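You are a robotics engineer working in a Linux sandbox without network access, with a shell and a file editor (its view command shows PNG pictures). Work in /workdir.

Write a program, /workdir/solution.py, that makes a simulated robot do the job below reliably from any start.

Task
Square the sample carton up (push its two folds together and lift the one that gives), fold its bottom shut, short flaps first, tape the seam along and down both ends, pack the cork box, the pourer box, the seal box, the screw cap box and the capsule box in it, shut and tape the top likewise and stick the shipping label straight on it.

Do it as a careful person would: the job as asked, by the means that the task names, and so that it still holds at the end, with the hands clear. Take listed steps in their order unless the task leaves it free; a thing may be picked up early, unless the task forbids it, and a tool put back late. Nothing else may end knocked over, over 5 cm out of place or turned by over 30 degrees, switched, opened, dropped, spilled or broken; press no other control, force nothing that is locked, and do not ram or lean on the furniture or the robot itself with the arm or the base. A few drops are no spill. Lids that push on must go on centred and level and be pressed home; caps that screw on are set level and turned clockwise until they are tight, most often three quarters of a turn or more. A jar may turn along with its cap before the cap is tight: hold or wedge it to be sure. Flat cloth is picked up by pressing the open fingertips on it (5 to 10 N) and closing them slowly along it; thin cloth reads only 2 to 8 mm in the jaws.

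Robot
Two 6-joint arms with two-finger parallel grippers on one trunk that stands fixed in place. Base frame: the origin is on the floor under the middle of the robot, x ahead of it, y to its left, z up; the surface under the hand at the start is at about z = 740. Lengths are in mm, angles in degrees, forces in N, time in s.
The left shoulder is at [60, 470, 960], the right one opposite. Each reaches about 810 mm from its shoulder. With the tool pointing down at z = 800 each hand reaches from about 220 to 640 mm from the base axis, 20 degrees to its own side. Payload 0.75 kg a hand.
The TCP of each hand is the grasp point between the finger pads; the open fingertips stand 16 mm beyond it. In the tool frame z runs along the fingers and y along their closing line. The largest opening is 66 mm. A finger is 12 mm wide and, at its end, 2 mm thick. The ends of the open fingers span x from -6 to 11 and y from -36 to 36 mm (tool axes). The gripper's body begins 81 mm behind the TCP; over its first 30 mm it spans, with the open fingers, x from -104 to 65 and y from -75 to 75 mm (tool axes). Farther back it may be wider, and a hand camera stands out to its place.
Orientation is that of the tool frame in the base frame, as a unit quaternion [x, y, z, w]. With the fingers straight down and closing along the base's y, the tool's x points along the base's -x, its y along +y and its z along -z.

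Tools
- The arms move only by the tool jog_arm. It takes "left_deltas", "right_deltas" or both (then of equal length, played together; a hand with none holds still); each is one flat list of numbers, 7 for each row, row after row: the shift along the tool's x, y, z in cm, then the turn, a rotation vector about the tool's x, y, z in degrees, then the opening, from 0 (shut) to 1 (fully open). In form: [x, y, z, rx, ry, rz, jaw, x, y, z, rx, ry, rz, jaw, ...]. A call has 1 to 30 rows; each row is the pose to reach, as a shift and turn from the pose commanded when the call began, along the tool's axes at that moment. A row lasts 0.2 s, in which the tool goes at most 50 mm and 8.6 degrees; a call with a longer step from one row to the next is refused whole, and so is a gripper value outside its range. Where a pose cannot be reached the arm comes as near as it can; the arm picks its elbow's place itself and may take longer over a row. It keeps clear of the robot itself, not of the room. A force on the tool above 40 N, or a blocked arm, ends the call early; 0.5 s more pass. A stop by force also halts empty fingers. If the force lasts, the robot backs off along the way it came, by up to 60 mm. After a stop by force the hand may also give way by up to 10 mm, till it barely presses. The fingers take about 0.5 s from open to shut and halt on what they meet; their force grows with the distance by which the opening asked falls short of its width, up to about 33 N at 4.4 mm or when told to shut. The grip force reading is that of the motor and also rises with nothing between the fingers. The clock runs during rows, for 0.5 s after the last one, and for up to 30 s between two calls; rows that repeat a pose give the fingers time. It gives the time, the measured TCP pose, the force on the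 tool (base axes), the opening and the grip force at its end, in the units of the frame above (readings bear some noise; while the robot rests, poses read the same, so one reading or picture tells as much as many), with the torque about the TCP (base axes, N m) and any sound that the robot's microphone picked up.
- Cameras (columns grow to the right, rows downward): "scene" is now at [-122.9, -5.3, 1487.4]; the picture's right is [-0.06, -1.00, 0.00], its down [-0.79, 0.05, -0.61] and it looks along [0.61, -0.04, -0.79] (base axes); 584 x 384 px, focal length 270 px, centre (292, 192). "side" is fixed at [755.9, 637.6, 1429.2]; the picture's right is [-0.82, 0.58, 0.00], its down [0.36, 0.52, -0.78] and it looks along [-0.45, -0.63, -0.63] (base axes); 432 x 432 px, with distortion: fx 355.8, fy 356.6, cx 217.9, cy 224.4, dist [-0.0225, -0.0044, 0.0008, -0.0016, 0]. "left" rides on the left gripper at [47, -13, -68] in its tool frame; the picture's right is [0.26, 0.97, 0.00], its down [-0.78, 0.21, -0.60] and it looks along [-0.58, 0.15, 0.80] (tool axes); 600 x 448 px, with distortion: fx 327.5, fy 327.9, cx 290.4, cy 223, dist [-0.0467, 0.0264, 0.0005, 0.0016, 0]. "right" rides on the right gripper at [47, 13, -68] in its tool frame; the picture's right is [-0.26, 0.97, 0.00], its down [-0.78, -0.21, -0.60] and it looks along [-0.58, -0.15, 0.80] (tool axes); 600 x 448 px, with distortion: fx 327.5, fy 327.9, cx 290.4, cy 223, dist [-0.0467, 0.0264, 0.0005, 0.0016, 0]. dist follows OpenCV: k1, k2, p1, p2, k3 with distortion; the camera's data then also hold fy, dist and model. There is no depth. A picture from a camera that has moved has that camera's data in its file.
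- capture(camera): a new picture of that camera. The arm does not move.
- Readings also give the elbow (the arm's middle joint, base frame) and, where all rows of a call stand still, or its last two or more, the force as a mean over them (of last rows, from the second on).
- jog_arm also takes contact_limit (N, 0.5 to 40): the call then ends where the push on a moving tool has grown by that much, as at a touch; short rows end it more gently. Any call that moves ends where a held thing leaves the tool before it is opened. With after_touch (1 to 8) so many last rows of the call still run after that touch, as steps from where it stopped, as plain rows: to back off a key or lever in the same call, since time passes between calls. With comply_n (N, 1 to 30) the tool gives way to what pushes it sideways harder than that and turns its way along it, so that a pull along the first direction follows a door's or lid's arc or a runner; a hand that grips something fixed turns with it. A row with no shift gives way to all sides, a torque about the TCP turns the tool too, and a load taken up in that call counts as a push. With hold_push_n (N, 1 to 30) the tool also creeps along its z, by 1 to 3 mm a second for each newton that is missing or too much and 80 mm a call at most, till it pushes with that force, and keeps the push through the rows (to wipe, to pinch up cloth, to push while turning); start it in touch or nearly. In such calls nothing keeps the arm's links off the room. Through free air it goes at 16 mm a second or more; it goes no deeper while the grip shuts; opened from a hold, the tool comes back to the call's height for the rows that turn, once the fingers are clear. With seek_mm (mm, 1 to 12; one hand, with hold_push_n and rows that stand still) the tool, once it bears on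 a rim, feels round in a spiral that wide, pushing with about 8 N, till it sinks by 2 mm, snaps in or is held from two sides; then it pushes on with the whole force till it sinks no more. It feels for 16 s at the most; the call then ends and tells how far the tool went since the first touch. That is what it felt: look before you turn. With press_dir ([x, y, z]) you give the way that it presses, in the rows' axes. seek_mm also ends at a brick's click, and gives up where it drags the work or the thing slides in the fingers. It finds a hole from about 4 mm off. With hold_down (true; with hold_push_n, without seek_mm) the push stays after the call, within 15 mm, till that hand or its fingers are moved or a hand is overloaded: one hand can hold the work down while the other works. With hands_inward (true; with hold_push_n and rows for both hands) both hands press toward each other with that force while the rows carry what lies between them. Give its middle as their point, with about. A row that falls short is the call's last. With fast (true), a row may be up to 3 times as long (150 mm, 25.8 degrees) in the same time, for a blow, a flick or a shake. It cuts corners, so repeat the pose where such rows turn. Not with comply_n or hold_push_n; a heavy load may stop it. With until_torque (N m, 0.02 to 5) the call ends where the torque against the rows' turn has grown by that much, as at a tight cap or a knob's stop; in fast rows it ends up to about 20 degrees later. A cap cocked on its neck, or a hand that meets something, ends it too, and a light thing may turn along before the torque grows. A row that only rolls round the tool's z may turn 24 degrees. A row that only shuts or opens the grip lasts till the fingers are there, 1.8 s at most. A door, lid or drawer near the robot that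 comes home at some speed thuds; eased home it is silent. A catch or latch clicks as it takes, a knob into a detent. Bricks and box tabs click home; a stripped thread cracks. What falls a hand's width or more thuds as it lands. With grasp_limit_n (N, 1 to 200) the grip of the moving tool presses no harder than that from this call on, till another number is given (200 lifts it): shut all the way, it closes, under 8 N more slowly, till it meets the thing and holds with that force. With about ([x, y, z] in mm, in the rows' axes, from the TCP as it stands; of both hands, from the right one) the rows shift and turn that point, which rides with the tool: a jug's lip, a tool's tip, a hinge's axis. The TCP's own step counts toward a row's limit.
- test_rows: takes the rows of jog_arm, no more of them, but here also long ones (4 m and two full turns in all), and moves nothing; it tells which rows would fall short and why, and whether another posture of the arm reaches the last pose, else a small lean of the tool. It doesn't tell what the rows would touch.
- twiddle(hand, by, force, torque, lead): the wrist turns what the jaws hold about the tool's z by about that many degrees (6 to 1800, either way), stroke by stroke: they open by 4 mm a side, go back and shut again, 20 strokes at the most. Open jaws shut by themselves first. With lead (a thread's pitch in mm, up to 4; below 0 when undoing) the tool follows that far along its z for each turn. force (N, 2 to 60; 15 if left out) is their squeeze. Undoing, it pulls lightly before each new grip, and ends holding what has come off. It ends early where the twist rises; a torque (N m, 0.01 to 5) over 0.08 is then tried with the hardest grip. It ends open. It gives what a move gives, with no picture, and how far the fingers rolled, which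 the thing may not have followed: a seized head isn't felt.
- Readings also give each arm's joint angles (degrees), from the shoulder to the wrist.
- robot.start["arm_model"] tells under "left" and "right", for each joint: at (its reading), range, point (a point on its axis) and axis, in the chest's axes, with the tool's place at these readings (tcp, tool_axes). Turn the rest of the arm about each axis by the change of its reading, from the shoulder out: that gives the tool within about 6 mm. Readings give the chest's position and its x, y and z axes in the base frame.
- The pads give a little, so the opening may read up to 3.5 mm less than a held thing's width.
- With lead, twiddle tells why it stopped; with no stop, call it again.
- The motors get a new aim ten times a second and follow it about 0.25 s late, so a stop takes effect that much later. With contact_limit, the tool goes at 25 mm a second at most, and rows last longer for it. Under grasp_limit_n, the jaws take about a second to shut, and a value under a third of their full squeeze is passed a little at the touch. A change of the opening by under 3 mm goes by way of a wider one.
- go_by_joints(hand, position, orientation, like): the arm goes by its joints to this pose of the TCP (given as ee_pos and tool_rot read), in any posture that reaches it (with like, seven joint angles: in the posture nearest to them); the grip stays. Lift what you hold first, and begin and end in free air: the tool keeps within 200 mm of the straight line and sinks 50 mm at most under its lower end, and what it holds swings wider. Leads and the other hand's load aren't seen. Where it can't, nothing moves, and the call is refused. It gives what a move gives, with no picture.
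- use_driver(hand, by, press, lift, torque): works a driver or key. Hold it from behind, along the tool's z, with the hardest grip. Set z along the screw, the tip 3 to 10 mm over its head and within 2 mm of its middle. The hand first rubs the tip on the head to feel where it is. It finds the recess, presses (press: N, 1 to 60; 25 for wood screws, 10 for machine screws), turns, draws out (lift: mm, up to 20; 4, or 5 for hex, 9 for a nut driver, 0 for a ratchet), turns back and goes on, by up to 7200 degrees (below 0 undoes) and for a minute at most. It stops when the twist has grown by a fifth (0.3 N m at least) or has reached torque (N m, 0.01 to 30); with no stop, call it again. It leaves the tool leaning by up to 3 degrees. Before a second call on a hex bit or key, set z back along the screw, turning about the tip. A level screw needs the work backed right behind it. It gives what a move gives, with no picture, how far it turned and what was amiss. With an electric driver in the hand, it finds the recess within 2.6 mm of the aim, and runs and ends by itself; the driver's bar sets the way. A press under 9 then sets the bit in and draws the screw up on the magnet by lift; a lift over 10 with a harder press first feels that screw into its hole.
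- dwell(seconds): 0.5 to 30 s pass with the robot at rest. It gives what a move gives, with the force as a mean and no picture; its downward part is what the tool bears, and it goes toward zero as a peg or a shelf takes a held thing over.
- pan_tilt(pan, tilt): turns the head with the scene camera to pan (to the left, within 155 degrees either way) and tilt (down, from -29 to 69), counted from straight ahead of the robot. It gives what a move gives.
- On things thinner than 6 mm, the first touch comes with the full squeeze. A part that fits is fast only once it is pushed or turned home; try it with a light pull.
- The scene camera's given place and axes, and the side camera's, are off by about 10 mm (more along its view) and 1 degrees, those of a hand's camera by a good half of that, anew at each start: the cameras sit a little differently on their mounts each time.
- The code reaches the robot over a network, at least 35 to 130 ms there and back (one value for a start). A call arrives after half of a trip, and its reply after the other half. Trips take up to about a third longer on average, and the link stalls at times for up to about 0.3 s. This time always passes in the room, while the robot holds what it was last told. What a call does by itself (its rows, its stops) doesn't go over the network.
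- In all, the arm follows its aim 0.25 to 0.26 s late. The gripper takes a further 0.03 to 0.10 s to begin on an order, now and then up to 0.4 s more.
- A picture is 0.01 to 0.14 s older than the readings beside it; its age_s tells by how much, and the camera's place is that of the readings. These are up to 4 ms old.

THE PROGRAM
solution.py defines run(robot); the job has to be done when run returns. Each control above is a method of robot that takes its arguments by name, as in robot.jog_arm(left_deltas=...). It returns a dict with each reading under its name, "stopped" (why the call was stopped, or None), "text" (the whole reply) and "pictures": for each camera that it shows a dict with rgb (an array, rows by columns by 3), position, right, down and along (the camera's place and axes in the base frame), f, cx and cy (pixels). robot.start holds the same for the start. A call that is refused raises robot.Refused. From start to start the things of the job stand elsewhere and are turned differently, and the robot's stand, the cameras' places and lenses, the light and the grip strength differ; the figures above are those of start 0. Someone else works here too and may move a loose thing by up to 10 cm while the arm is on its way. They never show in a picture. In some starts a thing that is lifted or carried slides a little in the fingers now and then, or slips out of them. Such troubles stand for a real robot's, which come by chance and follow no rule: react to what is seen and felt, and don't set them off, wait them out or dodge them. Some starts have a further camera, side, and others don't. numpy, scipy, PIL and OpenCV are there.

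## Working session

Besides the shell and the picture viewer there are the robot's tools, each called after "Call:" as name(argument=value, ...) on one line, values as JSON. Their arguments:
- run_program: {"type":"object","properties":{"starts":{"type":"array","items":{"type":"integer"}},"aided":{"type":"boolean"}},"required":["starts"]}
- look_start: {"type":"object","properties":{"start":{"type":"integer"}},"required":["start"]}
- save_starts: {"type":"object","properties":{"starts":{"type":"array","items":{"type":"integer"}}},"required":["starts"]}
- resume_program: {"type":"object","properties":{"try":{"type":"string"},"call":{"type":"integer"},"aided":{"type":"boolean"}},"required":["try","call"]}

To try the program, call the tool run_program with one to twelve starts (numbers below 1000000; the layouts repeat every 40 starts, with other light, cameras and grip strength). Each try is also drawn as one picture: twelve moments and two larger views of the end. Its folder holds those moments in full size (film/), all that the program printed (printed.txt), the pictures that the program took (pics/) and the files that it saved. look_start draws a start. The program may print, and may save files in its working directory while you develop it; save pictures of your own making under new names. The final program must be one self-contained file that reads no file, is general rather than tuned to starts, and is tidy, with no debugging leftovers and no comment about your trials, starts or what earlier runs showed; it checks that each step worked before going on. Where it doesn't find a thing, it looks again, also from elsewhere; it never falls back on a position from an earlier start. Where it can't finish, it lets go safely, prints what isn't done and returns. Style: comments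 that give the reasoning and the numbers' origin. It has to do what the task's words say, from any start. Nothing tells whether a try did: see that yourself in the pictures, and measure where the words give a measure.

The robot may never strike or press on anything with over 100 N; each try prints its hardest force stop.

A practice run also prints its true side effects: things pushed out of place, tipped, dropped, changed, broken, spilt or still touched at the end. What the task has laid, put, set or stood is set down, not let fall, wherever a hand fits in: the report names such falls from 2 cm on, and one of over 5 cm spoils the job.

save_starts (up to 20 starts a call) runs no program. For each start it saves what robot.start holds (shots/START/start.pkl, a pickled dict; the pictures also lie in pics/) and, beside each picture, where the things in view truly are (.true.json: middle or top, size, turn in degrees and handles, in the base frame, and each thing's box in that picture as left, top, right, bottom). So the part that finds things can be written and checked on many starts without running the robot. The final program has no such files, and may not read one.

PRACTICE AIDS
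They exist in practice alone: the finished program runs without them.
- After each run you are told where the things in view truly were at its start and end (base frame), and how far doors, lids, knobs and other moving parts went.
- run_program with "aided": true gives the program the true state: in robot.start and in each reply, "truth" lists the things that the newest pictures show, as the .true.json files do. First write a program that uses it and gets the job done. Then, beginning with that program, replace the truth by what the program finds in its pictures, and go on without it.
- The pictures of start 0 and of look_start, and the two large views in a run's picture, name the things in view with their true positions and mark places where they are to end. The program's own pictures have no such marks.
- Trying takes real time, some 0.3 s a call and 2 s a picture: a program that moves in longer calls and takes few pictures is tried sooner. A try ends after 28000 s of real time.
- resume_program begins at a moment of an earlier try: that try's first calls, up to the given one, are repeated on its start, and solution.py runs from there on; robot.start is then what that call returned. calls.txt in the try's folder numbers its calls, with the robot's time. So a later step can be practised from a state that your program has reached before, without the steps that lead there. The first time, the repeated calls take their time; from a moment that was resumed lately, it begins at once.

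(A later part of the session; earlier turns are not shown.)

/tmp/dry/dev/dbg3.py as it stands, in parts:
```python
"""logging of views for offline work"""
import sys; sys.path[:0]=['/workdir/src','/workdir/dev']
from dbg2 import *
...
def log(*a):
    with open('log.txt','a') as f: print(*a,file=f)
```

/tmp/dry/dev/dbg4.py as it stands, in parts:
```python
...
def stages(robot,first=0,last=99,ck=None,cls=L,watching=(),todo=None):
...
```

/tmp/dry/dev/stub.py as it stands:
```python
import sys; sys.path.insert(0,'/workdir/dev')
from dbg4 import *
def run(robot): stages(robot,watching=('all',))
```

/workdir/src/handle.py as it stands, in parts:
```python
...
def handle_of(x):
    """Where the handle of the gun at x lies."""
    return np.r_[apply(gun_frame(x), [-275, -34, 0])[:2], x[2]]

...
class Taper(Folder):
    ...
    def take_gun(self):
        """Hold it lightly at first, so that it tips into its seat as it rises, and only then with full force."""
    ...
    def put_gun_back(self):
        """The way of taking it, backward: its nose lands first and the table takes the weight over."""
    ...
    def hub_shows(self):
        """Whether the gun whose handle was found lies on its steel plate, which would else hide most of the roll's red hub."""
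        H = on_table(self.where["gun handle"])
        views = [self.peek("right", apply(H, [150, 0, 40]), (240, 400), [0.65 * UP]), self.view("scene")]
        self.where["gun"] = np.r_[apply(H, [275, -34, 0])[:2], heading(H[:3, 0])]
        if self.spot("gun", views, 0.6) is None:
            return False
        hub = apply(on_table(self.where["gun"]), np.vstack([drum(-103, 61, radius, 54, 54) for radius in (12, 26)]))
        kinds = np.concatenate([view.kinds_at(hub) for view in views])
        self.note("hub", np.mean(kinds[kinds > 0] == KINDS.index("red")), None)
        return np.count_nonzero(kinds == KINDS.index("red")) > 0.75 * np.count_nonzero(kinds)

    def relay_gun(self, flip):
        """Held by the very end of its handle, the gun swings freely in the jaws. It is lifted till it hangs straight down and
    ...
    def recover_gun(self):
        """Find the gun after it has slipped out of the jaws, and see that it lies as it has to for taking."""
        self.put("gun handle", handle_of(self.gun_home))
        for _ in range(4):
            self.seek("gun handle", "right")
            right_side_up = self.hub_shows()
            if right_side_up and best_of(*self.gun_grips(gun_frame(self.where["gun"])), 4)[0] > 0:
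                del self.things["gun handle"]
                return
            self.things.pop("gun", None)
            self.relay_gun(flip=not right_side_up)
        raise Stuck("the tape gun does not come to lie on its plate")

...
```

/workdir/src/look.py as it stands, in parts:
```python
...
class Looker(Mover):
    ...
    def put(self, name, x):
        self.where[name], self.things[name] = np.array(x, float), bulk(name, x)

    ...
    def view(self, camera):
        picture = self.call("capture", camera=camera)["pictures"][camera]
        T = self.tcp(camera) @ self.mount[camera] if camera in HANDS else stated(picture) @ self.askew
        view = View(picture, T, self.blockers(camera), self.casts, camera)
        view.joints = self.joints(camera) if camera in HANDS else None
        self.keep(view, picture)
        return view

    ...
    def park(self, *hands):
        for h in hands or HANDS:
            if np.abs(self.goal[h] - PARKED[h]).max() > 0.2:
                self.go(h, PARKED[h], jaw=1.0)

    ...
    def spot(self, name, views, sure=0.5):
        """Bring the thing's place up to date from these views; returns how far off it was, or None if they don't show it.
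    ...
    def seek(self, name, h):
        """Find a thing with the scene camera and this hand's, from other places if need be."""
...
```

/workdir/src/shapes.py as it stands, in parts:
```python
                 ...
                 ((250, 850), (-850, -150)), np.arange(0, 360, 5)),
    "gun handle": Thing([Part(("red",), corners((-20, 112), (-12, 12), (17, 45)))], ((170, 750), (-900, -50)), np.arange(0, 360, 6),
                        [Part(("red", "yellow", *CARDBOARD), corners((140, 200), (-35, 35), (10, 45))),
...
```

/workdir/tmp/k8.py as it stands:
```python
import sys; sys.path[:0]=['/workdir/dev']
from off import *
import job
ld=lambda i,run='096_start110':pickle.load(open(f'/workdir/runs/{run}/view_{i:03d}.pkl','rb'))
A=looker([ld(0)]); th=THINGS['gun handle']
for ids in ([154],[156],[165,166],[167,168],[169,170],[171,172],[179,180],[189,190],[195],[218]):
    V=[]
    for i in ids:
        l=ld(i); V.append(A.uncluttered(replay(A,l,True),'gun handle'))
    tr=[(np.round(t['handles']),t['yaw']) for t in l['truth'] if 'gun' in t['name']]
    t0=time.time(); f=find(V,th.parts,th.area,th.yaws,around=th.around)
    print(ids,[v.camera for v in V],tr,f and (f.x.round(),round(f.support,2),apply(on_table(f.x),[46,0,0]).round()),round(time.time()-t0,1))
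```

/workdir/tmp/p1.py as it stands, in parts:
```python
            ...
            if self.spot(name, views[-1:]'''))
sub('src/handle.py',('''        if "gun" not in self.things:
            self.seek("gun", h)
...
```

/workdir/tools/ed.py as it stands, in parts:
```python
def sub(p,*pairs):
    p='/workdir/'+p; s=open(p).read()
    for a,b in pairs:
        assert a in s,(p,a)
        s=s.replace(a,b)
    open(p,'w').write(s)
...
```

```bash
cd /workdir && cat src/sight.py; sed -n 50,70p tmp/dry1.txt | cut -c1-200
```

```text
from body import *
import copy
import cv2
from collections import namedtuple
from itertools import product
from scipy.ndimage import map_coordinates
from scipy.optimize import least_squares

# ---- Seeing: a thing is found by laying its known outline on the edges of its colour ----

# Each colour as (log red/green, log blue/green), counted from the table's blue: that cancels the light and the camera's cast.
# The figures are the things' mean colours in the pictures; most are given twice, in the light and in the shade.
TINTS = (("table", 0, 0), ("table", -0.03, 0.07), ("white", 0.1, -0.14), ("white", 0.16, -0.2), ("card", 0.35, -0.49), ("card", 0.3, -0.4),
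         ("tape", 0.55, -0.75), ("tape", 0.55, -1.0), ("red", 0.8, -0.2), ("red", 1.15, -0.25), ("yellow", 0.13, -0.8), ("yellow", 0.28, -1.1),
         ("green", -0.42, -0.45), ("blue", -0.22, 0.36), ("blue", -0.03, 0.24))
KINDS = ("hidden", "dark", "grey", "table", "white", "card", "tape", "red", "yellow", "green", "blue")

# A convex piece of a thing. Edges at its `loose` corners are not true edges and are left out of a fit.
Part = namedtuple("Part", "colours corners loose", defaults=((),))
# support: the share of the outline in sight that lies on an edge of the picture.
Fit = namedtuple("Fit", "x support")

def corners(*ranges):
    return np.array(list(product(*ranges)), float)

def cuboid(size):
    return corners(*[(-s / 2, s / 2) for s in size])

def moved(T, parts):
    return [part._replace(corners=apply(T, part.corners)) for part in parts]

def on_table(x, z=0):
    return pose([x[0], x[1], TABLE + z], yawed(x[2]))

class View:
    """A picture with its camera's pose and each pixel's kind. `blockers` are clusters of points on the robot, whose dark
    and grey pixels count as hidden. `casts` keeps each camera's colour and brightness of the table."""
    def __init__(self, picture, T, blockers, casts, camera):
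        self.T, self.camera = T, camera
        self.focus, self.centre = np.array([picture["f"], picture.get("fy", picture["f"])]), np.array([picture["cx"], picture["cy"]])
        self.dist = picture.get("dist", (0, 0, 0, 0, 0))
        self.rgb = cv2.GaussianBlur(np.asarray(picture["rgb"], np.float32), (0, 0), 0.7)
        log = np.log(self.rgb + 4)
        tint, light = log[..., [0, 2]] - log[..., [1]], log[..., 1]
        # The table's colour is the median of the bright, bluish pixels where the table must be.
        px = self.pixels(np.stack(np.meshgrid(np.arange(270, 620, 6.0), np.arange(-750, 360, 6.0), TABLE), -1).reshape(-1, 3))
        t, l = (m[px[1], px[0]] for m in (tint, light))
        blue = px[2] & (np.abs(t[:, 1] - t[:, 0] - 0.3) < 0.22) & (l > 4.2)
        if camera not in casts and blue.sum() > 300:
            casts[camera] = np.median(t[blue], 0), np.median(l[blue])
        cast, level = casts.get(camera, ((-0.11, 0.12), 4.9))
        tint, self.light = tint - cast, log.max(2) - level - 0.12
        self.redness = tint[..., 0]
        nearest = np.argmin([(tint[..., 0] - a) ** 2 + (tint[..., 1] - b) ** 2 for _, a, b in TINTS], 0)
        self.kind = np.array([KINDS.index(name) for name, *_ in TINTS], np.uint8)[nearest]
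        # White is brighter than the table; what is under a quarter as bright has no colour to speak of.
        self.kind[self.shows("white") & (self.light < -0.05)] = KINDS.index("grey")
        self.kind[(self.light < -1.35) | self.shows("grey", "table") & (self.light < -0.7)] = KINDS.index("dark")
        self.kind = self.behind(blockers, self.shows("dark", "grey")).kind

    def shows(self, *kinds):
        return np.isin(self.kind, [KINDS.index(kind) for kind in kinds])

    def behind(self, clusters, where=True):
        """The same view with all that these clusters of points cover marked as hidden."""
        view, mask = copy.copy(self), np.zeros_like(self.kind)
        for P in clusters:
            P = P[(P - self.T[:3, 3]) @ self.T[:3, 2] > 8]
            if len(P) > 2:
                cv2.fillConvexPoly(mask, cv2.convexHull(np.clip(self.project(P), -9e3, 9e3).astype(np.int32)), 1)
        view.kind = self.kind * ~((mask > 0) & where)
        return view

    def scale(self, P):
        """Pixels per millimetre at these points."""
        return self.focus[0] / np.linalg.norm(P.mean(0) - self.T[:3, 3])

    def project(self, P, T=None):
        """OpenCV's lens model, held in check far outside the picture, where its polynomial would fold back."""
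        T = self.T if T is None else T
        c = (P - T[:3, 3]) @ T[:3, :3]
        x, y = (c[..., i] / np.maximum(c[..., 2], 1) for i in (0, 1))
        r, (k1, k2, p1, p2, k3) = np.minimum(x * x + y * y, 2), self.dist
        g = 1 + r * (k1 + r * (k2 + r * k3))
        return np.stack([x * g + 2 * p1 * x * y + p2 * (r + 2 * np.minimum(x * x, 2)),
                         y * g + p1 * (r + 2 * np.minimum(y * y, 2)) + 2 * p2 * x * y], -1) * self.focus + self.centre

    def within(self, px):
        col, row = np.moveaxis(np.round(np.clip(px, -1e4, 1e4)).astype(int), -1, 0)
        inside = (col >= 0) & (row >= 0) & (col < self.rgb.shape[1]) & (row < self.rgb.shape[0])
        return col * inside, row * inside, inside

    def pixels(self, P):
        col, row, inside = self.within(self.project(P))
        return col, row, inside & ((P - self.T[:3, 3]) @ self.T[:3, 2] > 10)

    def kinds_at(self, P):
        col, row, inside = self.pixels(P)
        return self.kind[row, col] * inside

    def outline(self, parts):
        """Places along the parts' joint outline, 3.5 pixels or mm apart, as weights on their stacked corners; with the outward
        normal in the picture and the part's number for each."""
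        V = np.vstack([part.corners for part in parts])
        c = (V - self.T[:3, 3]) @ self.T[:3, :3]
        if c[:, 2].min() < 10:
            return np.zeros((0, len(V))), np.zeros((0, 2)), np.zeros(0, int)
        flat, first = c[:, :2] / c[:, 2:] * self.focus, np.cumsum([0] + [len(part.corners) for part in parts])
        rings = [a + cv2.convexHull(flat[a:b].astype(np.float32), returnPoints=False)[:, 0] for a, b in zip(first, first[1:])]
        sides = []
        for ring in rings:
            along = flat[np.roll(ring, -1)] - flat[ring]
            sides.append(along[:, ::-1] * [1, -1] / (np.linalg.norm(along, axis=1, keepdims=True) + 1e-9))
        weights, normals, owners = [np.zeros((0, len(V)))], [], []
        for k, (ring, outward) in enumerate(zip(rings, sides)):
            for i, j, normal in zip(ring, np.roll(ring, -1), outward):
                if i - first[k] in parts[k].loose or j - first[k] in parts[k].loose:
                    continue
                n = int(min(np.linalg.norm(flat[i] - flat[j]), np.linalg.norm(V[i] - V[j])) / 3.5 + 0.5)
                W = np.zeros((n, len(V)))
                W[:, j] = (np.arange(n) + 0.5) / max(n, 1)
                W[:, i] = 1 - W[:, j]
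                p = (W @ c)[:, :2] / (W @ c)[:, 2:] * self.focus + 0.05 * normal
                covered = [((p[:, None] - flat[other]) * s).sum(2).max(1) < 0 for other, s in zip(rings, sides)]
                W = W[~np.any(covered, 0)]
                weights.append(W)
                normals += [normal] * len(W)
                owners += [k] * len(W)
        return np.vstack(weights), np.reshape(normals, (-1, 2)), np.array(owners, int)

    def edges(self, parts, reach):
        """Look across the expected outline, `reach` mm either way, for the nearest place where the part's colour ends.
        Returns the outline's weights and normals, the pixels found, and how many places were in sight."""
        W, normals, owners = self.outline(parts)
        V = np.vstack([part.corners for part in parts])
        expected, reach = self.project(W @ V), int(np.clip(reach * self.scale(V), 3, 70))
        steps = np.arange(-reach - 4, reach + 5)
        col, row, inside = self.within(expected[:, None] + steps[:, None] * normals[:, None])
        kind = self.kind[row, col] * inside
        own = np.array([[name in part.colours for name in KINDS] for part in parts])[owners[:, None], kind]
        other, at = ~own & (kind > 0), np.arange(3, len(steps) - 4)
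        ends = own[:, at] & own[:, at - 1] & own[:, at - 2] & ~own[:, at + 1] & other[:, at + 2] & other[:, at + 3] & (kind[:, at + 4] > 0)
        in_sight = (kind[:, reach + 1:reach + 9] > 0).all(1)
        found = ends.any(1)
        rough = steps[at[np.argmin(np.abs(steps[at] + 0.5) + 999 * ~ends, 1)]] + 0.5
        # The edge lies where the colour is halfway from the inner to the outer one, which blur does not shift.
        fine = np.linspace(-3, 3, 13)
        line = expected[:, None] + (rough[:, None] + fine)[..., None] * normals[:, None]
        rgb = np.stack([map_coordinates(self.rgb[..., c], (line[..., 1], line[..., 0]), order=1, mode="nearest") for c in range(3)], -1)
        rgb -= 0.7 * rgb.mean(2, keepdims=True)
        step = rgb[:, :2].mean(1) - rgb[:, -2:].mean(1)
        level = np.einsum("ijk,ik->ij", rgb - rgb[:, -2:].mean(1, keepdims=True), step) / ((step ** 2).sum(1, keepdims=True) + 1e-6)
        at_edge = expected + (rough - 3.25 + 0.5 * np.clip(3 * level - 1, 0, 1).sum(1))[:, None] * normals
        return W[found], normals[found], at_edge[found], np.count_nonzero(in_sight | found)

def refine(views, shape, x, leeway, reaches=(15, 6, 2.5), cameras=None):
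    """Fit x so that the outline of shape(x) lies on the pictures' edges, looking less far for them each round.
    leeway: how far each number may be off; cameras(x): the views' poses, where x holds their errors too."""
    x = first = np.array(x, float)
    stack = lambda x: np.vstack([part.corners for part in shape(x)])
    for reach in reaches:
        for view, T in zip(views, cameras(x) if cameras else ()):
            view.T = T
        found = [view.edges(shape(x), reach) for view in views]
        scale = np.concatenate([np.full(len(W), view.scale(stack(x))) for view, (W, *_) in zip(views, found)])

        def misfit(x):
            V, poses = stack(x), cameras(x) if cameras else [view.T for view in views]
            return np.concatenate([((view.project(W @ V, T) - px) * normals).sum(1) for view, T, (W, normals, px, _) in zip(views, poses, found)])

        # A Cauchy loss disarms edges of other things. Neighbouring points err alike, so each counts as 2.5 pixels uncertain.
        soft = np.maximum(reach * scale / 4, 1.0)
        tamed = lambda r: np.sign(r) * soft * np.sqrt(np.log1p((r / soft) ** 2)) / 2.5
        x = least_squares(lambda x: np.r_[tamed(misfit(x)), (x - first) / leeway], x, x_scale=leeway, max_nfev=12).x
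    support = np.count_nonzero(np.abs(misfit(x)) < np.maximum(1.6, 1.5 * scale)) / max(sum(count for *_, count in found), 14)
    return Fit(x, support)

def candidates(views, parts, area, yaws, count):
    """Rough places (x, y, yaw) at which the thing shows its own colour in most pictures and the table's in none, best first.
    The pictures are laid on a 5 mm grid at a few heights; a place's score is then a sum of shifted copies of these maps."""
    cell, (low, high) = 5.0, np.transpose(area)
    points = []
    for part in parts:
        V, rng = part.corners, np.random.default_rng(0)
        mix = np.vstack([np.eye(len(V)), rng.dirichlet(np.full(len(V), 1.2 / len(V)), 50)])
        P = V.mean(0) + 0.88 * (mix @ V - V.mean(0))
        levels = np.linspace(P[:, 2].min(), P[:, 2].max(), 2 + int(np.ptp(P[:, 2]) / 40))
        points += [(part.colours, levels[np.argmin(np.abs(levels - p[2]))], p[:2]) for p in P]
    pad = int(max(np.linalg.norm(p) for *_, p in points) / cell) + 2
    size = ((high - low) / cell).astype(int) + 1
    grid = low + cell * (np.moveaxis(np.indices(size + 2 * pad), 0, -1) - pad)
    maps = {}
    for colours, z in {point[:2] for point in points}:
        worth = np.array([1.0 if kind in colours else 0 if kind == "hidden" else -1.0 if kind == "table" else -0.25 for kind in KINDS], np.float32)
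        maps[colours, z] = sum(worth[view.kinds_at(np.dstack([grid, np.full(grid.shape[:2], TABLE + z)]))] for view in views)
    score = np.zeros((len(yaws), *size), np.float32)
    for k, yaw in enumerate(yaws):
        R = yawed(yaw)[:2, :2]
        for colours, z, p in points:
            i, j = np.round(R @ p / cell).astype(int) + pad
            score[k] += maps[colours, z][i:i + size[0], j:j + size[1]]
    for _ in range(count):
        k, i, j = np.unravel_index(score.argmax(), score.shape)
        if score[k, i, j] < 0.1 * len(points):
            return
        yield np.r_[low + cell * np.array([i, j]), yaws[k]]
        score[:, max(i - 7, 0):i + 8, max(j - 7, 0):j + 8] = -1

def find(views, parts, area, yaws, count=3, reaches=(18, 7, 2.5), around=()):
    """The best fit of a thing that stands on the table within this area, or None."""
    best = None
    for x in candidates(views, [*parts, *around], area, yaws, count):
        fit = refine(views, lambda x: moved(on_table(x), parts), x, np.array([15, 15, 15.0]), reaches)
        best = fit if best is None or fit.support > best.support else best
        if best.support > 0.7:
            break
    return best
89 25s 176 T [370,-200,-49]:8 B [360,-145,-90]:15 P [355,-40,-77,1]:8 F [360,-80,-80]:10 S [400,400,0]:12 [280,380,60]:11 D 0 
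90 51s 176 T [385,-200,-52]:6 B [360,-130,-90]:18 P [355,-40,-77,1]:2 F [420,-160,-90]:13 S [340,380,30]:9 [460,380,120]:10 D 0 
91 21s 160 T [385,-190,-49]:11 B [360,-130,-90]:15 P [355,-40,-77,1]:8 F [430,-116,-99]:13 S [440,380,30]:9 [560,380,60]:14 D 0 
92 25s 176 T [370,-190,-49]:9 B [360,-130,-90]:17 P [355,-40,-77,1]:7 F [400,-100,-90]:10 S [400,380,30]:10 [280,380,60]:12 D 0 
93 42s 152 T [370,-200,-52]:8 B [360,-130,-90]:16 P [355,-40,-77,1]:5 F [408,-148,-75]:11 S [400,340,30]:12 [520,340,60]:14 [400,120,90]:8 [280,340,90]:10 D 0 
94 24s 188 T [385,-200,-52]:7 B [360,-130,-90]:17 P [355,-40,-77,1]:8 F [360,-120,-80]:12 S [400,400,30]:14 D 0 
95 24s 179 T [385,-170,-46]:7 B [345,-130,-90]:13 P [355,-40,-77,1]:8 F [360,-220,-90]:10 S [400,300,0]:12 [280,300,0]:11 [500,280,90]:11 D 0 
96 24s 149 T [385,-190,-49]:8 B [360,-130,-90]:18 P [355,-40,-77,1]:6 F [458,-172,-84]:11 S [400,360,0]:10 [320,120,30]:8 [520,360,0]:10 [300,120,270]:16 [300,320,90]:12 [400,360,0]:16 D 0 
97 21s 161 T [355,-210,-52]:8 B [360,-130,-90]:20 P [355,-40,-77,1]:9 F [440,-60,-90]:14 S [420,420,150]:10 D 0 
98 29s 217 T [355,-210,-52]:6 B [345,-130,-85]:15 P [355,-40,-77,1]:7 F [340,-140,-80]:10 S [440,320,0]:11 [560,240,330]:8 [260,300,180]:10 D 0 
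99 29s 147 T [385,-190,-49]:8 B [360,-130,-90]:19 P [355,-40,-77,1]:8 F [352,-196,-81]:16 S [400,360,0]:12 [520,360,0]:11 [280,120,270]:11 [280,340,90]:10 D 0 
100 25s 184 T [370,-190,-49]:10 B [360,-130,-90]:17 P [355,-40,-77,1]:7 F [394,-23,-91]:14 S [420,400,90]:14 [500,400,0]:9 D 0 
101 26s 168 T [370,-200,-49]:6 B [360,-130,-90]:18 P [355,-40,-77,1]:5 F [460,-60,-100]:16 S [400,400,30]:11 [300,440,60]:11 [460,340,30]:10 D 0 
102 32s 104 T [400,-190,-49]:3 B [405,-130,-90]:15 P [355,-40,-77,1]:7 F [460,-100,-80]:14 S [360,380,60]:12 [440,380,330]:8 [400,400,0]:16 D 0 
103 27s 199 T [385,-190,-49]:10 B [360,-130,-90]:14 P [355,-40,-77,1]:8 F [340,-140,-90]:12 S [460,400,270]:8 [280,380,30]:10 D 0 
104 27s 160 T [385,-200,-52]:9 B [360,-130,-90]:17 P [355,-40,-77,1]:9 F [400,-80,-80]:14 S [340,420,60]:12 [460,440,120]:10 D 0 
```

```bash
cd /workdir && kill 16309 16296; export OMP_NUM_THREADS=1 OPENBLAS_NUM_THREADS=1; cat src/carry.py; sed -i 's/corners((-20, 112), (-12, 12), (17, 45))/corners((-20, 112), (-12, 12), (9, 35))/' src/shapes.py; python tmp/k8.py
```

```text
from look import *
from contextlib import ExitStack, suppress

# ---- Carrying the carton between both hands ----

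SIDE = {"left": -1, "right": 1}
# The left jaws are open and the right ones nearly shut. That makes three points of touch, none of which can come off.
CLASP = {"left": 1.0, "right": 0.25}
# The packed carton weighs about 6 N; two pads pressed on with 7 N each bear that by friction, and the walls do not mind.
SQUEEZE = 7.0

def middle(C):
    """The frame in the middle of the four walls, square to the end walls."""
    return C.T @ pose([0, 0, -LONG_WALL / 2], yawed(-C.skew))

def clasp(h, M, tilt, roll, out=0, high=0, skew=0):
    """Both fingertips `out` from the end wall on this hand's side, pointing down by `tilt`, so that their edge touches."""
    wall = SIDE[h] * (LENGTH / 2 * yawed(skew)[:, 0] + [CARD / 2 + out + 6.5 * abs(sind(tilt)), 0, 0])
    return M @ tip_at(wall + high * UP, aimed(90 + 90 * SIDE[h], tilt, roll))

def poses_of(stops):
    return [stop.pose for stop in stops]

# frames, skews: the carton on its way; tilts: choices for the hands' tilt when it has turned by 0, 90 and 180 degrees;
# high: where on the walls they press; result: the Carton afterwards.
Carry = namedtuple("Carry", "frames skews tilts high result")

def shifting(C, place):
    """Lift it a little and set it down, squared, at this place."""
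    to = C.placed(place.x, place.y, place.yaw)
    a, b, share = middle(C), middle(to), np.linspace(0, 1, 9)
    return Carry([a] + [shifted(blend(a, b, f), 12 * UP) for f in share] + [b], C.skew * np.r_[1, np.maximum(1 - 2 * share, 0), 0],
                 [(t, t, t) for t in (35, 42, 28, 50, 58, 15)], 0, to)

def overturning(C, to):
    """Turn it about its seam toward the robot and set it down as `to`. Its open flaps reach 163 mm from that axis, hence the
    height. The fingertips roll on the walls meanwhile, so the hands come from above at both ends."""
    frames = [middle(C)]
    for f in np.linspace(0, 1, 19):
        z = np.interp(f, [0, 0.15, 0.55, 1], [155, 180, 180, UPRIGHT - LONG_WALL / 2 + 25])
        x, y, yaw = np.add([C.x, C.y, C.yaw], f * np.subtract([to.x, to.y, to.yaw], [C.x, C.y, C.yaw]))
        frames.append(pose([x, y, TABLE + z], yawed(yaw) @ rx(np.pi * f)))
    frames.append(shifted(frames[-1], -27 * UP))
    return Carry(frames, np.zeros(21), [(a, m, -b) for b in (38, 44, 30) for a in (25, 40, 10) for m in (0, -15, 15, -30, 30)], -12, to)

def carry_way(h, carry, roll, tilts):
    frames, n = carry.frames, len(carry.frames)
    t = np.interp(np.degrees(np.arccos(np.clip([M[2, 2] for M in frames], -1, 1))), [0, 90, 180], tilts)
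    steps = [(0, 30, 0), (0, 0, 0)] + [(i, -1, SQUEEZE) for i in range(n)] + [(-1, 2, 0), (-1, 30, 0)]
    return [Stop(clasp(h, frames[i], t[i], roll, out, carry.high, carry.skews[i]), -SIDE[h] * force * frames[i][:3, 0]) for i, out, force in steps]

class Carrier(Looker):
    def lead(self, what, **kw):
        """A move that must not be stopped."""
        if self.move(**kw):
            raise Stuck(f"{what} does not give")

    def let_go(self, *hands):
        """Stop pressing, open the jaws a little and back away from whatever the hands touch."""
        for h in hands or HANDS:
            self.push[h], self.point[h] = FREE, FINGERTIP
            self.held[h], self.load[h] = np.zeros((0, 3)), None
            self.resync(h)
            T = self.want(h)
            ways = ([shifted(backed(T, f * back), f * up * UP) for f in (0.5, 1)] for back, up in ((70, 25), (45, 50), (0, 70), (40, 0), (0, 30), (0, 0)))
            way = best_of(ways, lambda way, floor: self.ease(h, [T, *way]), min(self.ease(h, [T]) - 3, 0))[1]
            with suppress(Stuck):
                self.move(**{h: [Stop(jaw=min(1.0, self.opening(h) / 66 + 0.3)), *way]}, step=14)

    def approach(self, plan, jaws, frame, look):
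        """Go to the start of the ways that plan() gives and look again, since things get moved while the arm is under way.
        Up to 12 mm the ways are shifted along with frame() and returned; beyond that they are planned anew. Where the
        thing doesn't show from there, look() has sought it from elsewhere, and the fourth time that has to do."""
        for last in (False, False, False, True):
            ways, before = plan(), frame()
            for h in ways:
                self.go(h, as_stop(ways[h][0]).pose, jaw=jaws[h])
            self.settle(*ways, tol=2)
            if last or look(self.glance(*ways)) < 12:
                D = frame() @ inv(before)
                return {h: [w._replace(pose=D @ w.pose) if isinstance(w, Stop) else D @ w for w in way] for h, way in ways.items()}

    def follow(self, name, h, views):
        """Like spot, but where these views fail, look from elsewhere."""
        off = self.spot(name, views)
        if off is None:
            self.seek(name, h)
        return np.inf if off is None else off

    def follow_carton(self, views, *other_flaps):
        off = self.spot_carton(views, *other_flaps)
        for h in HANDS:
            if off is None:
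                views = views[1:] + [self.peek(h, self.carton.at(0, 0, 0), (330, 480))]
                off = self.spot_carton([self.view("scene")] + views, *other_flaps)
        if off is None:
            raise Stuck("the carton is not standing as it should")
        return off

    def carry_options(self, h, C, carry, room):
        """The styles (roll, tilts) of a carry, and their rating: the hand's body must also clear the carton's own flaps."""
        own = Blocks([(inv(carry.frames[0]) @ T, size) for T, size in C.blocks()])
        shape, stub = hand_points(66 * CLASP[h]), hand_points(66 * CLASP[h], 45)

        def rate(option, floor):
            gaps = [own.distance(apply(clasp(h, np.eye(4), t, option[0], 0, carry.high, C.skew), stub)) for t in option[1]]
            return min(min(gaps) + 4, self.rate(h, poses_of(carry_way(h, carry, *option)), shape, room, floor))

        return [(roll, t) for t in carry.tilts for roll in (0, 180)], rate

    def carry(self, make):
        """Clasp the standing carton by its end walls and lead it as make(carton) says."""
        def plan():
            carry, room = make(self.carton), self.room(["carton"])
            return {h: carry_way(h, carry, *self.choose("carry the carton", *self.carry_options(h, self.carton, carry, room))) for h in HANDS}

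        ways = self.approach(plan, CLASP, lambda: self.carton.T, self.follow_carton)
        for part, step in ((slice(0, 3), 10), (slice(3, -3), 18), (slice(-3, -2), 8), (slice(-2, None), 10)):
            self.lead("the carton", **{h: ways[h][part] for h in HANDS}, step=step, deg=6)
            self.watch("carrying")
        self.place(make(self.carton).result)
        self.follow_carton(self.glance(*HANDS))

    def watch(self, tag):
        pass
[154] ['scene'] [(array([[ 285., -639.,  769.]]), 10.0)] (array([ 538., -622.,  170.]), np.float64(0.25), array([ 492., -613.,  740.])) 0.3
[156] ['scene'] [(array([[ 438., -723.,  758.]]), 37.0)] (array([ 400., -737.,   21.]), np.float64(0.75), array([ 442., -721.,  740.])) 0.2
[165, 166] ['right', 'scene'] [(array([[ 438., -723.,  758.]]), 37.0)] (array([ 396., -739.,   22.]), np.float64(0.24), array([ 438., -722.,  740.])) 0.3
[167, 168] ['right', 'scene'] [] (array([ 401., -748.,   33.]), np.float64(0.67), array([ 439., -722.,  740.])) 0.3
[169, 170] ['right', 'scene'] [] (array([ 409., -742.,   33.]), np.float64(0.51), array([ 448., -718.,  740.])) 0.3
[171, 172] ['right', 'scene'] [] (array([ 404., -743.,   30.]), np.float64(0.66), array([ 443., -720.,  740.])) 0.3
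[179, 180] ['right', 'scene'] [] (array([ 730., -610.,  192.]), np.float64(0.0), array([ 685., -620.,  740.])) 0.2
[189, 190] ['scene', 'right'] [(array([[ 342., -782.,  761.]]), 50.0)] (array([ 499., -595.,  254.]), np.float64(0.02), array([ 487., -639.,  740.])) 0.2
[195] ['scene'] [(array([[ 337., -771.,  761.]]), 39.0)] (array([ 306., -799.,   39.]), np.float64(0.96), array([ 342., -770.,  740.])) 0.2
[218] ['scene'] [(array([[ 296., -725.,  761.]]), 7.0)] (array([ 251., -729.,    4.]), np.float64(0.95), array([ 297., -726.,  740.])) 0.2
```

```bash
cd /workdir && cat tools/ed.py | head -30; python - <<'E'
import sys; sys.path.insert(0,'tools')
from ed import *
sub('src/handle.py',('''        self.put("gun handle", handle_of(self.gun_home))
        for _ in range(4):
            self.seek("gun handle", "right")
''','''        for _ in range(4):
            self.park()
            self.where.pop("gun handle", None)
            if self.spot("gun handle", [self.view("scene")], 0.6) is None:
                self.put("gun handle", handle_of(self.gun_home))
                self.seek("gun handle", "right")
'''))
E
cat > solution.py <<'E'
import sys; sys.path.insert(0,'/workdir/dev')
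from dbg4 import *
def run(robot):
    A=stages(robot,0,1)
    def say(t):
        A.view('scene')
        log(A.calls,'#####',t,[(np.round(x['centre']).tolist(),np.round(x['handles']).tolist(),x['yaw']) for x in A.truth if 'gun' in x['name']])
    try:
        say('start')
        A.put("gun handle", handle_of(A.gun_home)); del A.things['gun']
        A.relay_gun(True)
        A.park(); say('flipped')
        A.recover_gun()
        A.park(); say('recovered')
        A.take_gun(); say('taken')
        A.carton=A.taping
        A.put_gun_back(); A.park(); say('back')
    except Exception as e:
        log(traceback.format_exc()); print('FAILED',repr(e))
E
cat dev/dbg3.py | head -70
```

```text
def sub(p,*pairs):
    p='/workdir/'+p; s=open(p).read()
    for a,b in pairs:
        assert a in s,(p,a)
        s=s.replace(a,b)
    open(p,'w').write(s)
def between(p,a,b,new):
    p='/workdir/'+p; s=open(p).read(); i=s.index(a); j=s.index(b,i+1) if b else len(s); open(p,'w').write(s[:i]+new+s[j:])
"""logging of views for offline work"""
import sys; sys.path[:0]=['/workdir/src','/workdir/dev']
from dbg2 import *
from look import *
class Logged:
    def call(self,name,**kw):
        r=super().call(name,**kw)
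        if name=='capture': self.truth=r.get('truth')
        return r
    def keep(self,view,picture):
        i=len(glob.glob('view_*.pkl'))
        pickle.dump(dict(n=self.calls,cam=view.camera,pic=picture,last={k:v for k,v in self.last.items() if k not in('pictures','truth','text')},truth=self.truth,
             offset=dict(self.offset),sh=dict(SHOULDER),mount=dict(self.mount),askew=self.askew,casts=dict(self.casts),carton=self.carton,where=dict(self.where),things=dict(self.things)),open(f'view_{i:03d}.pkl','wb'))
    def note(self,what,best=None,top=None):
        log(self.calls,f'v{len(glob.glob("view_*.pkl"))-1}',what,best,None if not top else round(top,1))
    def report(self,reply):
        extra=[l for l in reply["text"].split("\n") if not l.startswith(("t:","left_","left joints","right_","right joints","chest","head","stops so","stopped in"))]
        big={h:reply[h+'_force'] for h in HANDS if np.linalg.norm(reply[h+'_force'])>28}
        if big: log(self.calls,'  force',big)
        if extra or reply["stopped"]: log(self.calls,'REPLY',reply["stopped"],extra)
def log(*a):
    with open('log.txt','a') as f: print(*a,file=f)
```

Call:
run_program(starts=[110,61,62], aided=true)

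```text
start 110: the program ran to its end; ended at 283 s after 121 calls; force stops 0; side effects: none; picture: runs/097_start110/film.png
truly, at the start (base frame, mm): sample carton middle [345.0, -165.0, 742.0], turned -90.0 degrees; cork box middle [204.0, 140.0, 759.0], turned -89.0 degrees; sample carton inside top [300.0, -165.0, 828.0], turned -90.0 degrees; pourer box middle [320.0, 50.0, 760.0], turned -93.0 degrees; seal box middle [396.0, 2.0, 757.0], turned -111.0 degrees; screw cap box middle [325.0, 245.0, 758.0], turned -2.0 degrees; capsule box middle [409.0, 156.0, 760.0], turned 58.0 degrees; shipping label middle [505.0, 60.0, 815.0], turned -90.0 degrees; red tape gun middle [374.0, -606.0, 769.0], turned 10.0 degrees; sample carton back top flap middle [439.0, -335.0, 752.0], turned to 0.0 degrees (shut 90.0, open 0.0); label feeder middle [531.0, 60.0, 777.0], turned -90.0 degrees; sample carton back wall middle [345.0, -335.0, 752.0], turned to 178.0 degrees (shut 90.0, open 0.0); sample carton left wall middle [345.0, -130.0, 749.0], turned to 2.0 degrees (shut 90.0, open 0.0); leaflet middle [709.0, -270.0, 873.0], turned -90.0 degrees; sample carton left bottom flap middle [255.0, -130.0, 749.0], turned to 0.0 degrees (shut 90.0, open 0.0); sample carton left top flap middle [435.0, -130.0, 749.0], turned to 0.0 degrees (shut 90.0, open 0.0)
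truly, at the end (base frame, mm): sample carton middle [345.0, -165.0, 742.0], turned -90.0 degrees; cork box middle [204.0, 140.0, 759.0], turned -89.0 degrees; sample carton inside top [300.0, -165.0, 828.0], turned -90.0 degrees; pourer box middle [320.0, 50.0, 760.0], turned -93.0 degrees; seal box middle [396.0, 2.0, 757.0], turned -111.0 degrees; screw cap box middle [325.0, 245.0, 758.0], turned -2.0 degrees; capsule box middle [409.0, 156.0, 760.0], turned 58.0 degrees; shipping label middle [505.0, 60.0, 815.0], turned -90.0 degrees; red tape gun middle [376.0, -606.0, 769.0], turned 17.0 degrees; clamp disc middle [275.0, 765.0, 750.0], turned -90.0 degrees
truly, parts that move: sample carton back top flap turns from 90 (shut) to 0 (open) degrees: 0 at the start, 0 to 0 on the way, 0 at the end; sample carton back wall turns from 90 (shut) to 0 (open) degrees: 178 at the start, 178 to 178 on the way, 178 at the end; sample carton left wall turns from 90 (shut) to 0 (open) degrees: 2 at the start, 2 to 2 on the way, 2 at the end; sample carton left bottom flap turns from 90 (shut) to 0 (open) degrees: 0 at the start, 0 to 0 on the way, 0 at the end; sample carton left top flap turns from 90 (shut) to 0 (open) degrees: 0 at the start, 0 to 0 on the way, 0 at the end; sample carton back bottom flap turns from 90 (shut) to 0 (open) degrees: 0 at the start, 0 to 0 on the way, 0 at the end; sample carton front top flap turns from 90 (shut) to 0 (open) degrees: 0 at the start, 0 to 0 on the way, 0 at the end; sample carton front bottom flap turns from 90 (shut) to 0 (open) degrees: 0 at the start, 0 to 0 on the way, 0 at the end

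start 61: the program ran to its end; ended at 295 s after 129 calls; force stops 0; side effects: none; picture: runs/097_start61/film.png
truly, at the start (base frame, mm): sample carton middle [471.0, -64.0, 742.0], turned -94.0 degrees; cork box middle [328.0, 128.0, 759.0], turned 94.0 degrees; sample carton inside top [427.0, -61.0, 828.0], turned -94.0 degrees; pourer box middle [407.0, 133.0, 760.0], turned -103.0 degrees; seal box middle [522.0, 172.0, 757.0], turned -100.0 degrees; screw cap box middle [351.0, 303.0, 758.0], turned 11.0 degrees; capsule box middle [605.0, 275.0, 760.0], turned 88.0 degrees; shipping label middle [628.0, 136.0, 815.0], turned -103.0 degrees; sample carton front bottom flap middle [378.0, -58.0, 742.0], turned to 0.0 degrees (shut 90.0, open 0.0); sample carton left bottom flap middle [384.0, -23.0, 749.0], turned to 0.0 degrees (shut 90.0, open 0.0); sample carton back bottom flap middle [366.0, -227.0, 752.0], turned to 0.0 degrees (shut 90.0, open 0.0); sample carton left wall middle [474.0, -29.0, 749.0], turned to 2.0 degrees (shut 90.0, open 0.0); sample carton back wall middle [460.0, -234.0, 752.0], turned to 178.0 degrees (shut 90.0, open 0.0); sample carton left top flap middle [563.0, -35.0, 749.0], turned to 0.0 degrees (shut 90.0, open 0.0); sample carton front top flap middle [565.0, -71.0, 742.0], turned to 0.0 degrees (shut 90.0, open 0.0); sample carton back top flap middle [553.0, -240.0, 752.0], turned to 0.0 degrees (shut 90.0, open 0.0)
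truly, at the end (base frame, mm): sample carton middle [471.0, -64.0, 742.0], turned -94.0 degrees; cork box middle [328.0, 128.0, 759.0], turned 94.0 degrees; sample carton inside top [427.0, -61.0, 828.0], turned -94.0 degrees; pourer box middle [407.0, 133.0, 760.0], turned -103.0 degrees; seal box middle [522.0, 172.0, 757.0], turned -100.0 degrees; screw cap box middle [351.0, 303.0, 758.0], turned 11.0 degrees; capsule box middle [605.0, 275.0, 760.0], turned 88.0 degrees; shipping label middle [628.0, 136.0, 815.0], turned -103.0 degrees
truly, parts that move: sample carton front bottom flap turns from 90 (shut) to 0 (open) degrees: 0 at the start, 0 to 0 on the way, 0 at the end; sample carton left bottom flap turns from 90 (shut) to 0 (open) degrees: 0 at the start, 0 to 0 on the way, 0 at the end; sample carton back bottom flap turns from 90 (shut) to 0 (open) degrees: 0 at the start, 0 to 0 on the way, 0 at the end; sample carton left wall turns from 90 (shut) to 0 (open) degrees: 2 at the start, 2 to 2 on the way, 2 at the end; sample carton back wall turns from 90 (shut) to 0 (open) degrees: 178 at the start, 178 to 178 on the way, 178 at the end; sample carton left top flap turns from 90 (shut) to 0 (open) degrees: 0 at the start, 0 to 0 on the way, 0 at the end; sample carton front top flap turns from 90 (shut) to 0 (open) degrees: 0 at the start, 0 to 0 on the way, 0 at the end; sample carton back top flap turns from 90 (shut) to 0 (open) degrees: 0 at the start, 0 to 0 on the way, 0 at the end

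start 62: the program ran to its end; ended at 293 s after 128 calls; force stops 0; side effects: none; picture: runs/097_start62/film.png
truly, at the start (base frame, mm): sample carton middle [494.0, -156.0, 742.0], turned -85.0 degrees; cork box middle [380.0, 78.0, 759.0], turned 98.0 degrees; sample carton inside top [450.0, -160.0, 828.0], turned -85.0 degrees; pourer box middle [449.0, 311.0, 760.0], turned 148.0 degrees; seal box middle [546.0, 113.0, 757.0], turned -178.0 degrees; screw cap box middle [423.0, 198.0, 758.0], turned -174.0 degrees; capsule box middle [638.0, 231.0, 760.0], turned 51.0 degrees; shipping label middle [660.0, 101.0, 815.0], turned -93.0 degrees; sample carton left bottom flap middle [401.0, -129.0, 749.0], turned to 0.0 degrees (shut 90.0, open 0.0); sample carton front bottom flap middle [401.0, -164.0, 742.0], turned to 0.0 degrees (shut 90.0, open 0.0); sample carton left wall middle [491.0, -121.0, 749.0], turned to 2.0 degrees (shut 90.0, open 0.0); sample carton back bottom flap middle [416.0, -333.0, 752.0], turned to 0.0 degrees (shut 90.0, open 0.0); sample carton left top flap middle [581.0, -113.0, 749.0], turned to 0.0 degrees (shut 90.0, open 0.0)
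truly, at the end (base frame, mm): sample carton middle [494.0, -156.0, 742.0], turned -85.0 degrees; cork box middle [380.0, 78.0, 759.0], turned 98.0 degrees; sample carton inside top [450.0, -160.0, 828.0], turned -85.0 degrees; pourer box middle [449.0, 311.0, 760.0], turned 148.0 degrees; seal box middle [546.0, 113.0, 757.0], turned -178.0 degrees; screw cap box middle [423.0, 198.0, 758.0], turned -174.0 degrees; capsule box middle [638.0, 231.0, 760.0], turned 51.0 degrees; shipping label middle [660.0, 101.0, 815.0], turned -93.0 degrees
truly, parts that move: sample carton left bottom flap turns from 90 (shut) to 0 (open) degrees: 0 at the start, 0 to 0 on the way, 0 at the end; sample carton front bottom flap turns from 90 (shut) to 0 (open) degrees: 0 at the start, 0 to 0 on the way, 0 at the end; sample carton left wall turns from 90 (shut) to 0 (open) degrees: 2 at the start, 2 to 2 on the way, 2 at the end; sample carton back bottom flap turns from 90 (shut) to 0 (open) degrees: 0 at the start, 0 to 0 on the way, 0 at the end; sample carton left top flap turns from 90 (shut) to 0 (open) degrees: 0 at the start, 0 to 0 on the way, 0 at the end; sample carton front top flap turns from 90 (shut) to 0 (open) degrees: 0 at the start, 0 to 0 on the way, 0 at the end; sample carton back wall turns from 90 (shut) to 0 (open) degrees: 178 at the start, 178 to 178 on the way, 178 at the end; sample carton back top flap turns from 90 (shut) to 0 (open) degrees: 0 at the start, 0 to 0 on the way, 0 at the end
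```

```bash
cd /workdir && for s in 110 61 62; do echo == $s; cat runs/097_start$s/printed.txt | head; awk '/##### start/{p=1} p' runs/097_start$s/log.txt | cut -c1-220; done
```

```text
== 110
58 ##### start [([374.0, -606.0, 769.0], [[285.0, -639.0, 769.0]], 10.0)]
58 v24 lay the tape gun back 180 8.0
61 v26 spot gun handle [ 244. -646.    8.] 76.4
73 ##### flipped [([374.0, -640.0, 767.0], [[279.0, -639.0, 761.0]], 10.0)]
74 v28 spot gun handle [ 238. -648.    9.] 100.0
77 v30 spot gun [ 517. -634.    9.] 34.5
77 v30 lay the tape gun back 180 8.0
80 v32 spot gun handle [ 243. -645.    6.] 67.2
92 v33 spot gun handle [ 244. -678.   26.] 56.5
95 v35 spot gun handle [ 236. -650.    9.] 83.8
98 v37 spot gun [ 509. -639.   10.] 80.0
98 v37 hub 1.0 None
100 ##### recovered [([362.0, -611.0, 769.0], [[273.0, -644.0, 769.0]], 10.0)]
100 v38 reach the tape gun GunGrip(slant=50, askew=8) 4.7
106 v40 spot gun [ 509. -639.   10.] 89.7
106 v40 reach the tape gun GunGrip(slant=50, askew=8) 6.7
112 ##### taken [([360.0, -603.0, 874.0], [[277.0, -647.0, 887.0]], 17.0)]
112 v41 reach the tape gun GunGrip(slant=50, askew=8) 13.6
119 v43 spot gun [ 526. -618.   16.] 71.8
121 ##### back [([376.0, -606.0, 769.0], [[291.0, -650.0, 769.0]], 17.0)]
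== 61
60 ##### start []
60 v24 lay the tape gun back 180 0.0
67 v26 spot gun handle [ 361. -454.   -2.] 75.0
79 ##### flipped []
80 v28 spot gun handle [ 365. -455.   -2.] 100.0
83 v30 spot gun [ 641. -484.    1.] 41.3
83 v30 lay the tape gun back 180 1.8
89 v32 spot gun handle [ 367. -454.   -2.] 69.1
101 v33 spot gun handle [ 364. -463.    1.] 96.3
104 v35 spot gun [ 630. -487.    1.] 82.6
104 v35 hub 1.0 None
106 ##### recovered []
106 v36 reach the tape gun GunGrip(slant=50, askew=-8) 6.4
113 v38 spot gun [ 633. -487.    1.] 80.1
113 v38 reach the tape gun GunGrip(slant=50, askew=-8) 5.8
119 ##### taken [([495.0, -444.0, 877.0], [[401.0, -455.0, 889.0]], -4.0)]
119 v39 reach the tape gun GunGrip(slant=50, askew=-8) 8.2
126 v41 spot gun [ 634. -506.   -7.] 80.2
129 ##### back []
== 62
60 ##### start []
60 v24 lay the tape gun back 180 7.4
63 v26 spot gun handle [ 414. -549.   -2.] 86.0
71   force {'right': [-5.4, 0.3, 29.2]}
75 ##### flipped [([497.0, -562.0, 767.0], [[404.0, -542.0, 761.0]], -1.0)]
76 v28 spot gun handle [ 361. -543.  354.] 100.0
79 v30 spot gun [ 618. -597.   -5.] 25.1
79 v30 lay the tape gun back 0 6.0
85 v32 spot gun handle [ 362. -543.  357.] 70.9
97 v33 spot gun handle [ 344. -568.   15.] 40.9
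100 v35 spot gun handle [ 356. -548.   -2.] 53.6
103 v37 spot gun [ 587. -587.   -1.] 83.2
103 v37 hub 1.0 None
105 ##### recovered [([451.0, -528.0, 769.0], [[357.0, -544.0, 769.0]], -1.0)]
105 v38 reach the tape gun GunGrip(slant=50, askew=0) 8.0
112 v40 spot gun [ 587. -588.   -1.] 78.6
112 v40 reach the tape gun GunGrip(slant=50, askew=0) 8.1
118 ##### taken [([457.0, -529.0, 875.0], [[364.0, -544.0, 890.0]], -1.0)]
118 v41 reach the tape gun GunGrip(slant=50, askew=0) 4.7
125 v43 spot gun [ 692. -588.   -1.] 84.4
128 ##### back []
```

View /workdir/runs/097_start110/film.png

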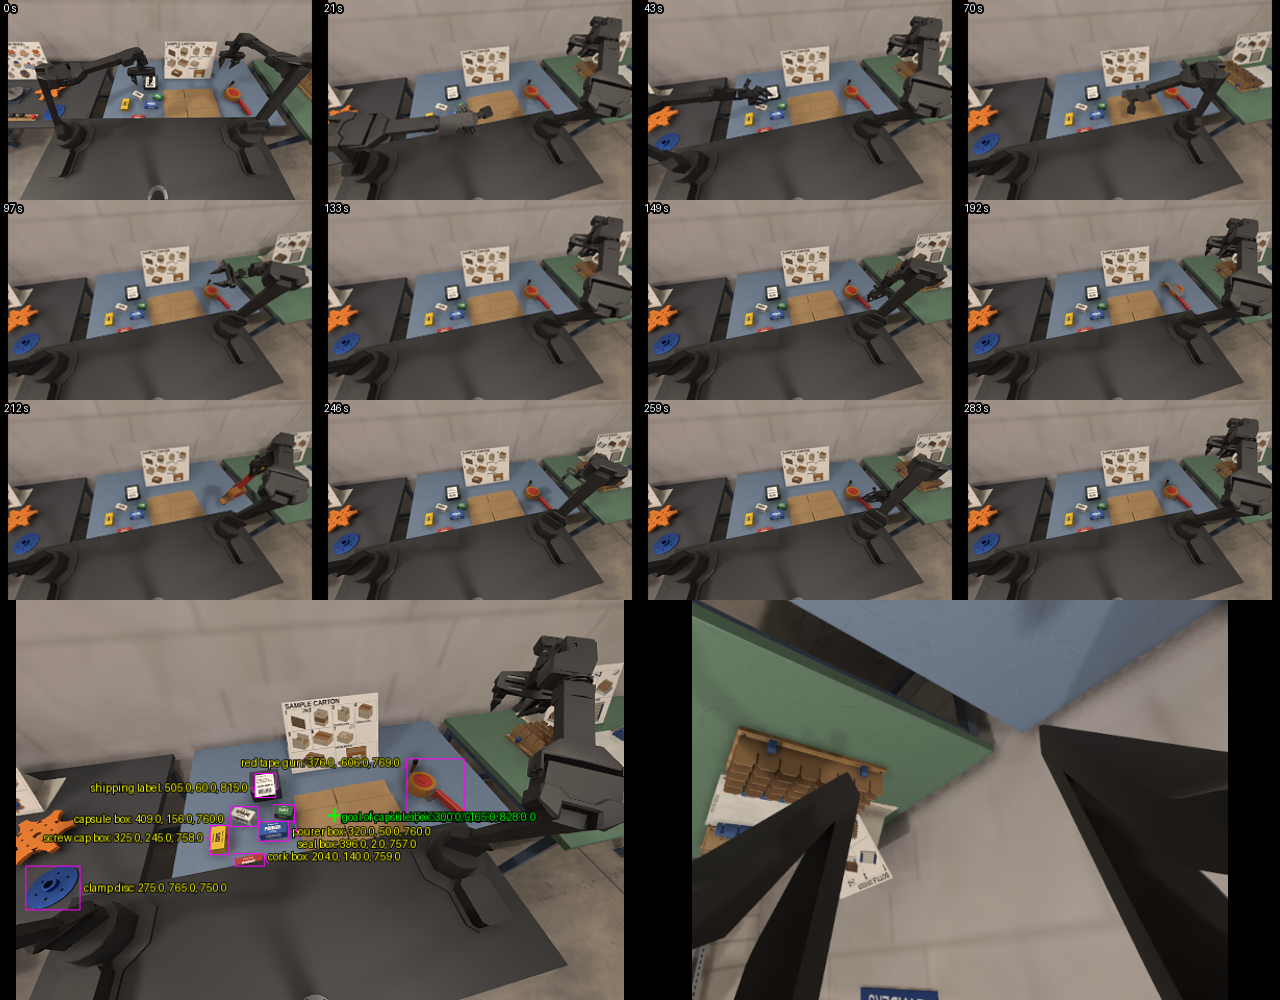

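```bash
cd /workdir && sed -i 's/corners((-20, 112), (-12, 12), (9, 35))/corners((-20, 112), (-12, 12), (11, 38))/' src/shapes.py && cp dev/stub.py solution.py && cp -r src src_098
```

```text
(no output)
```

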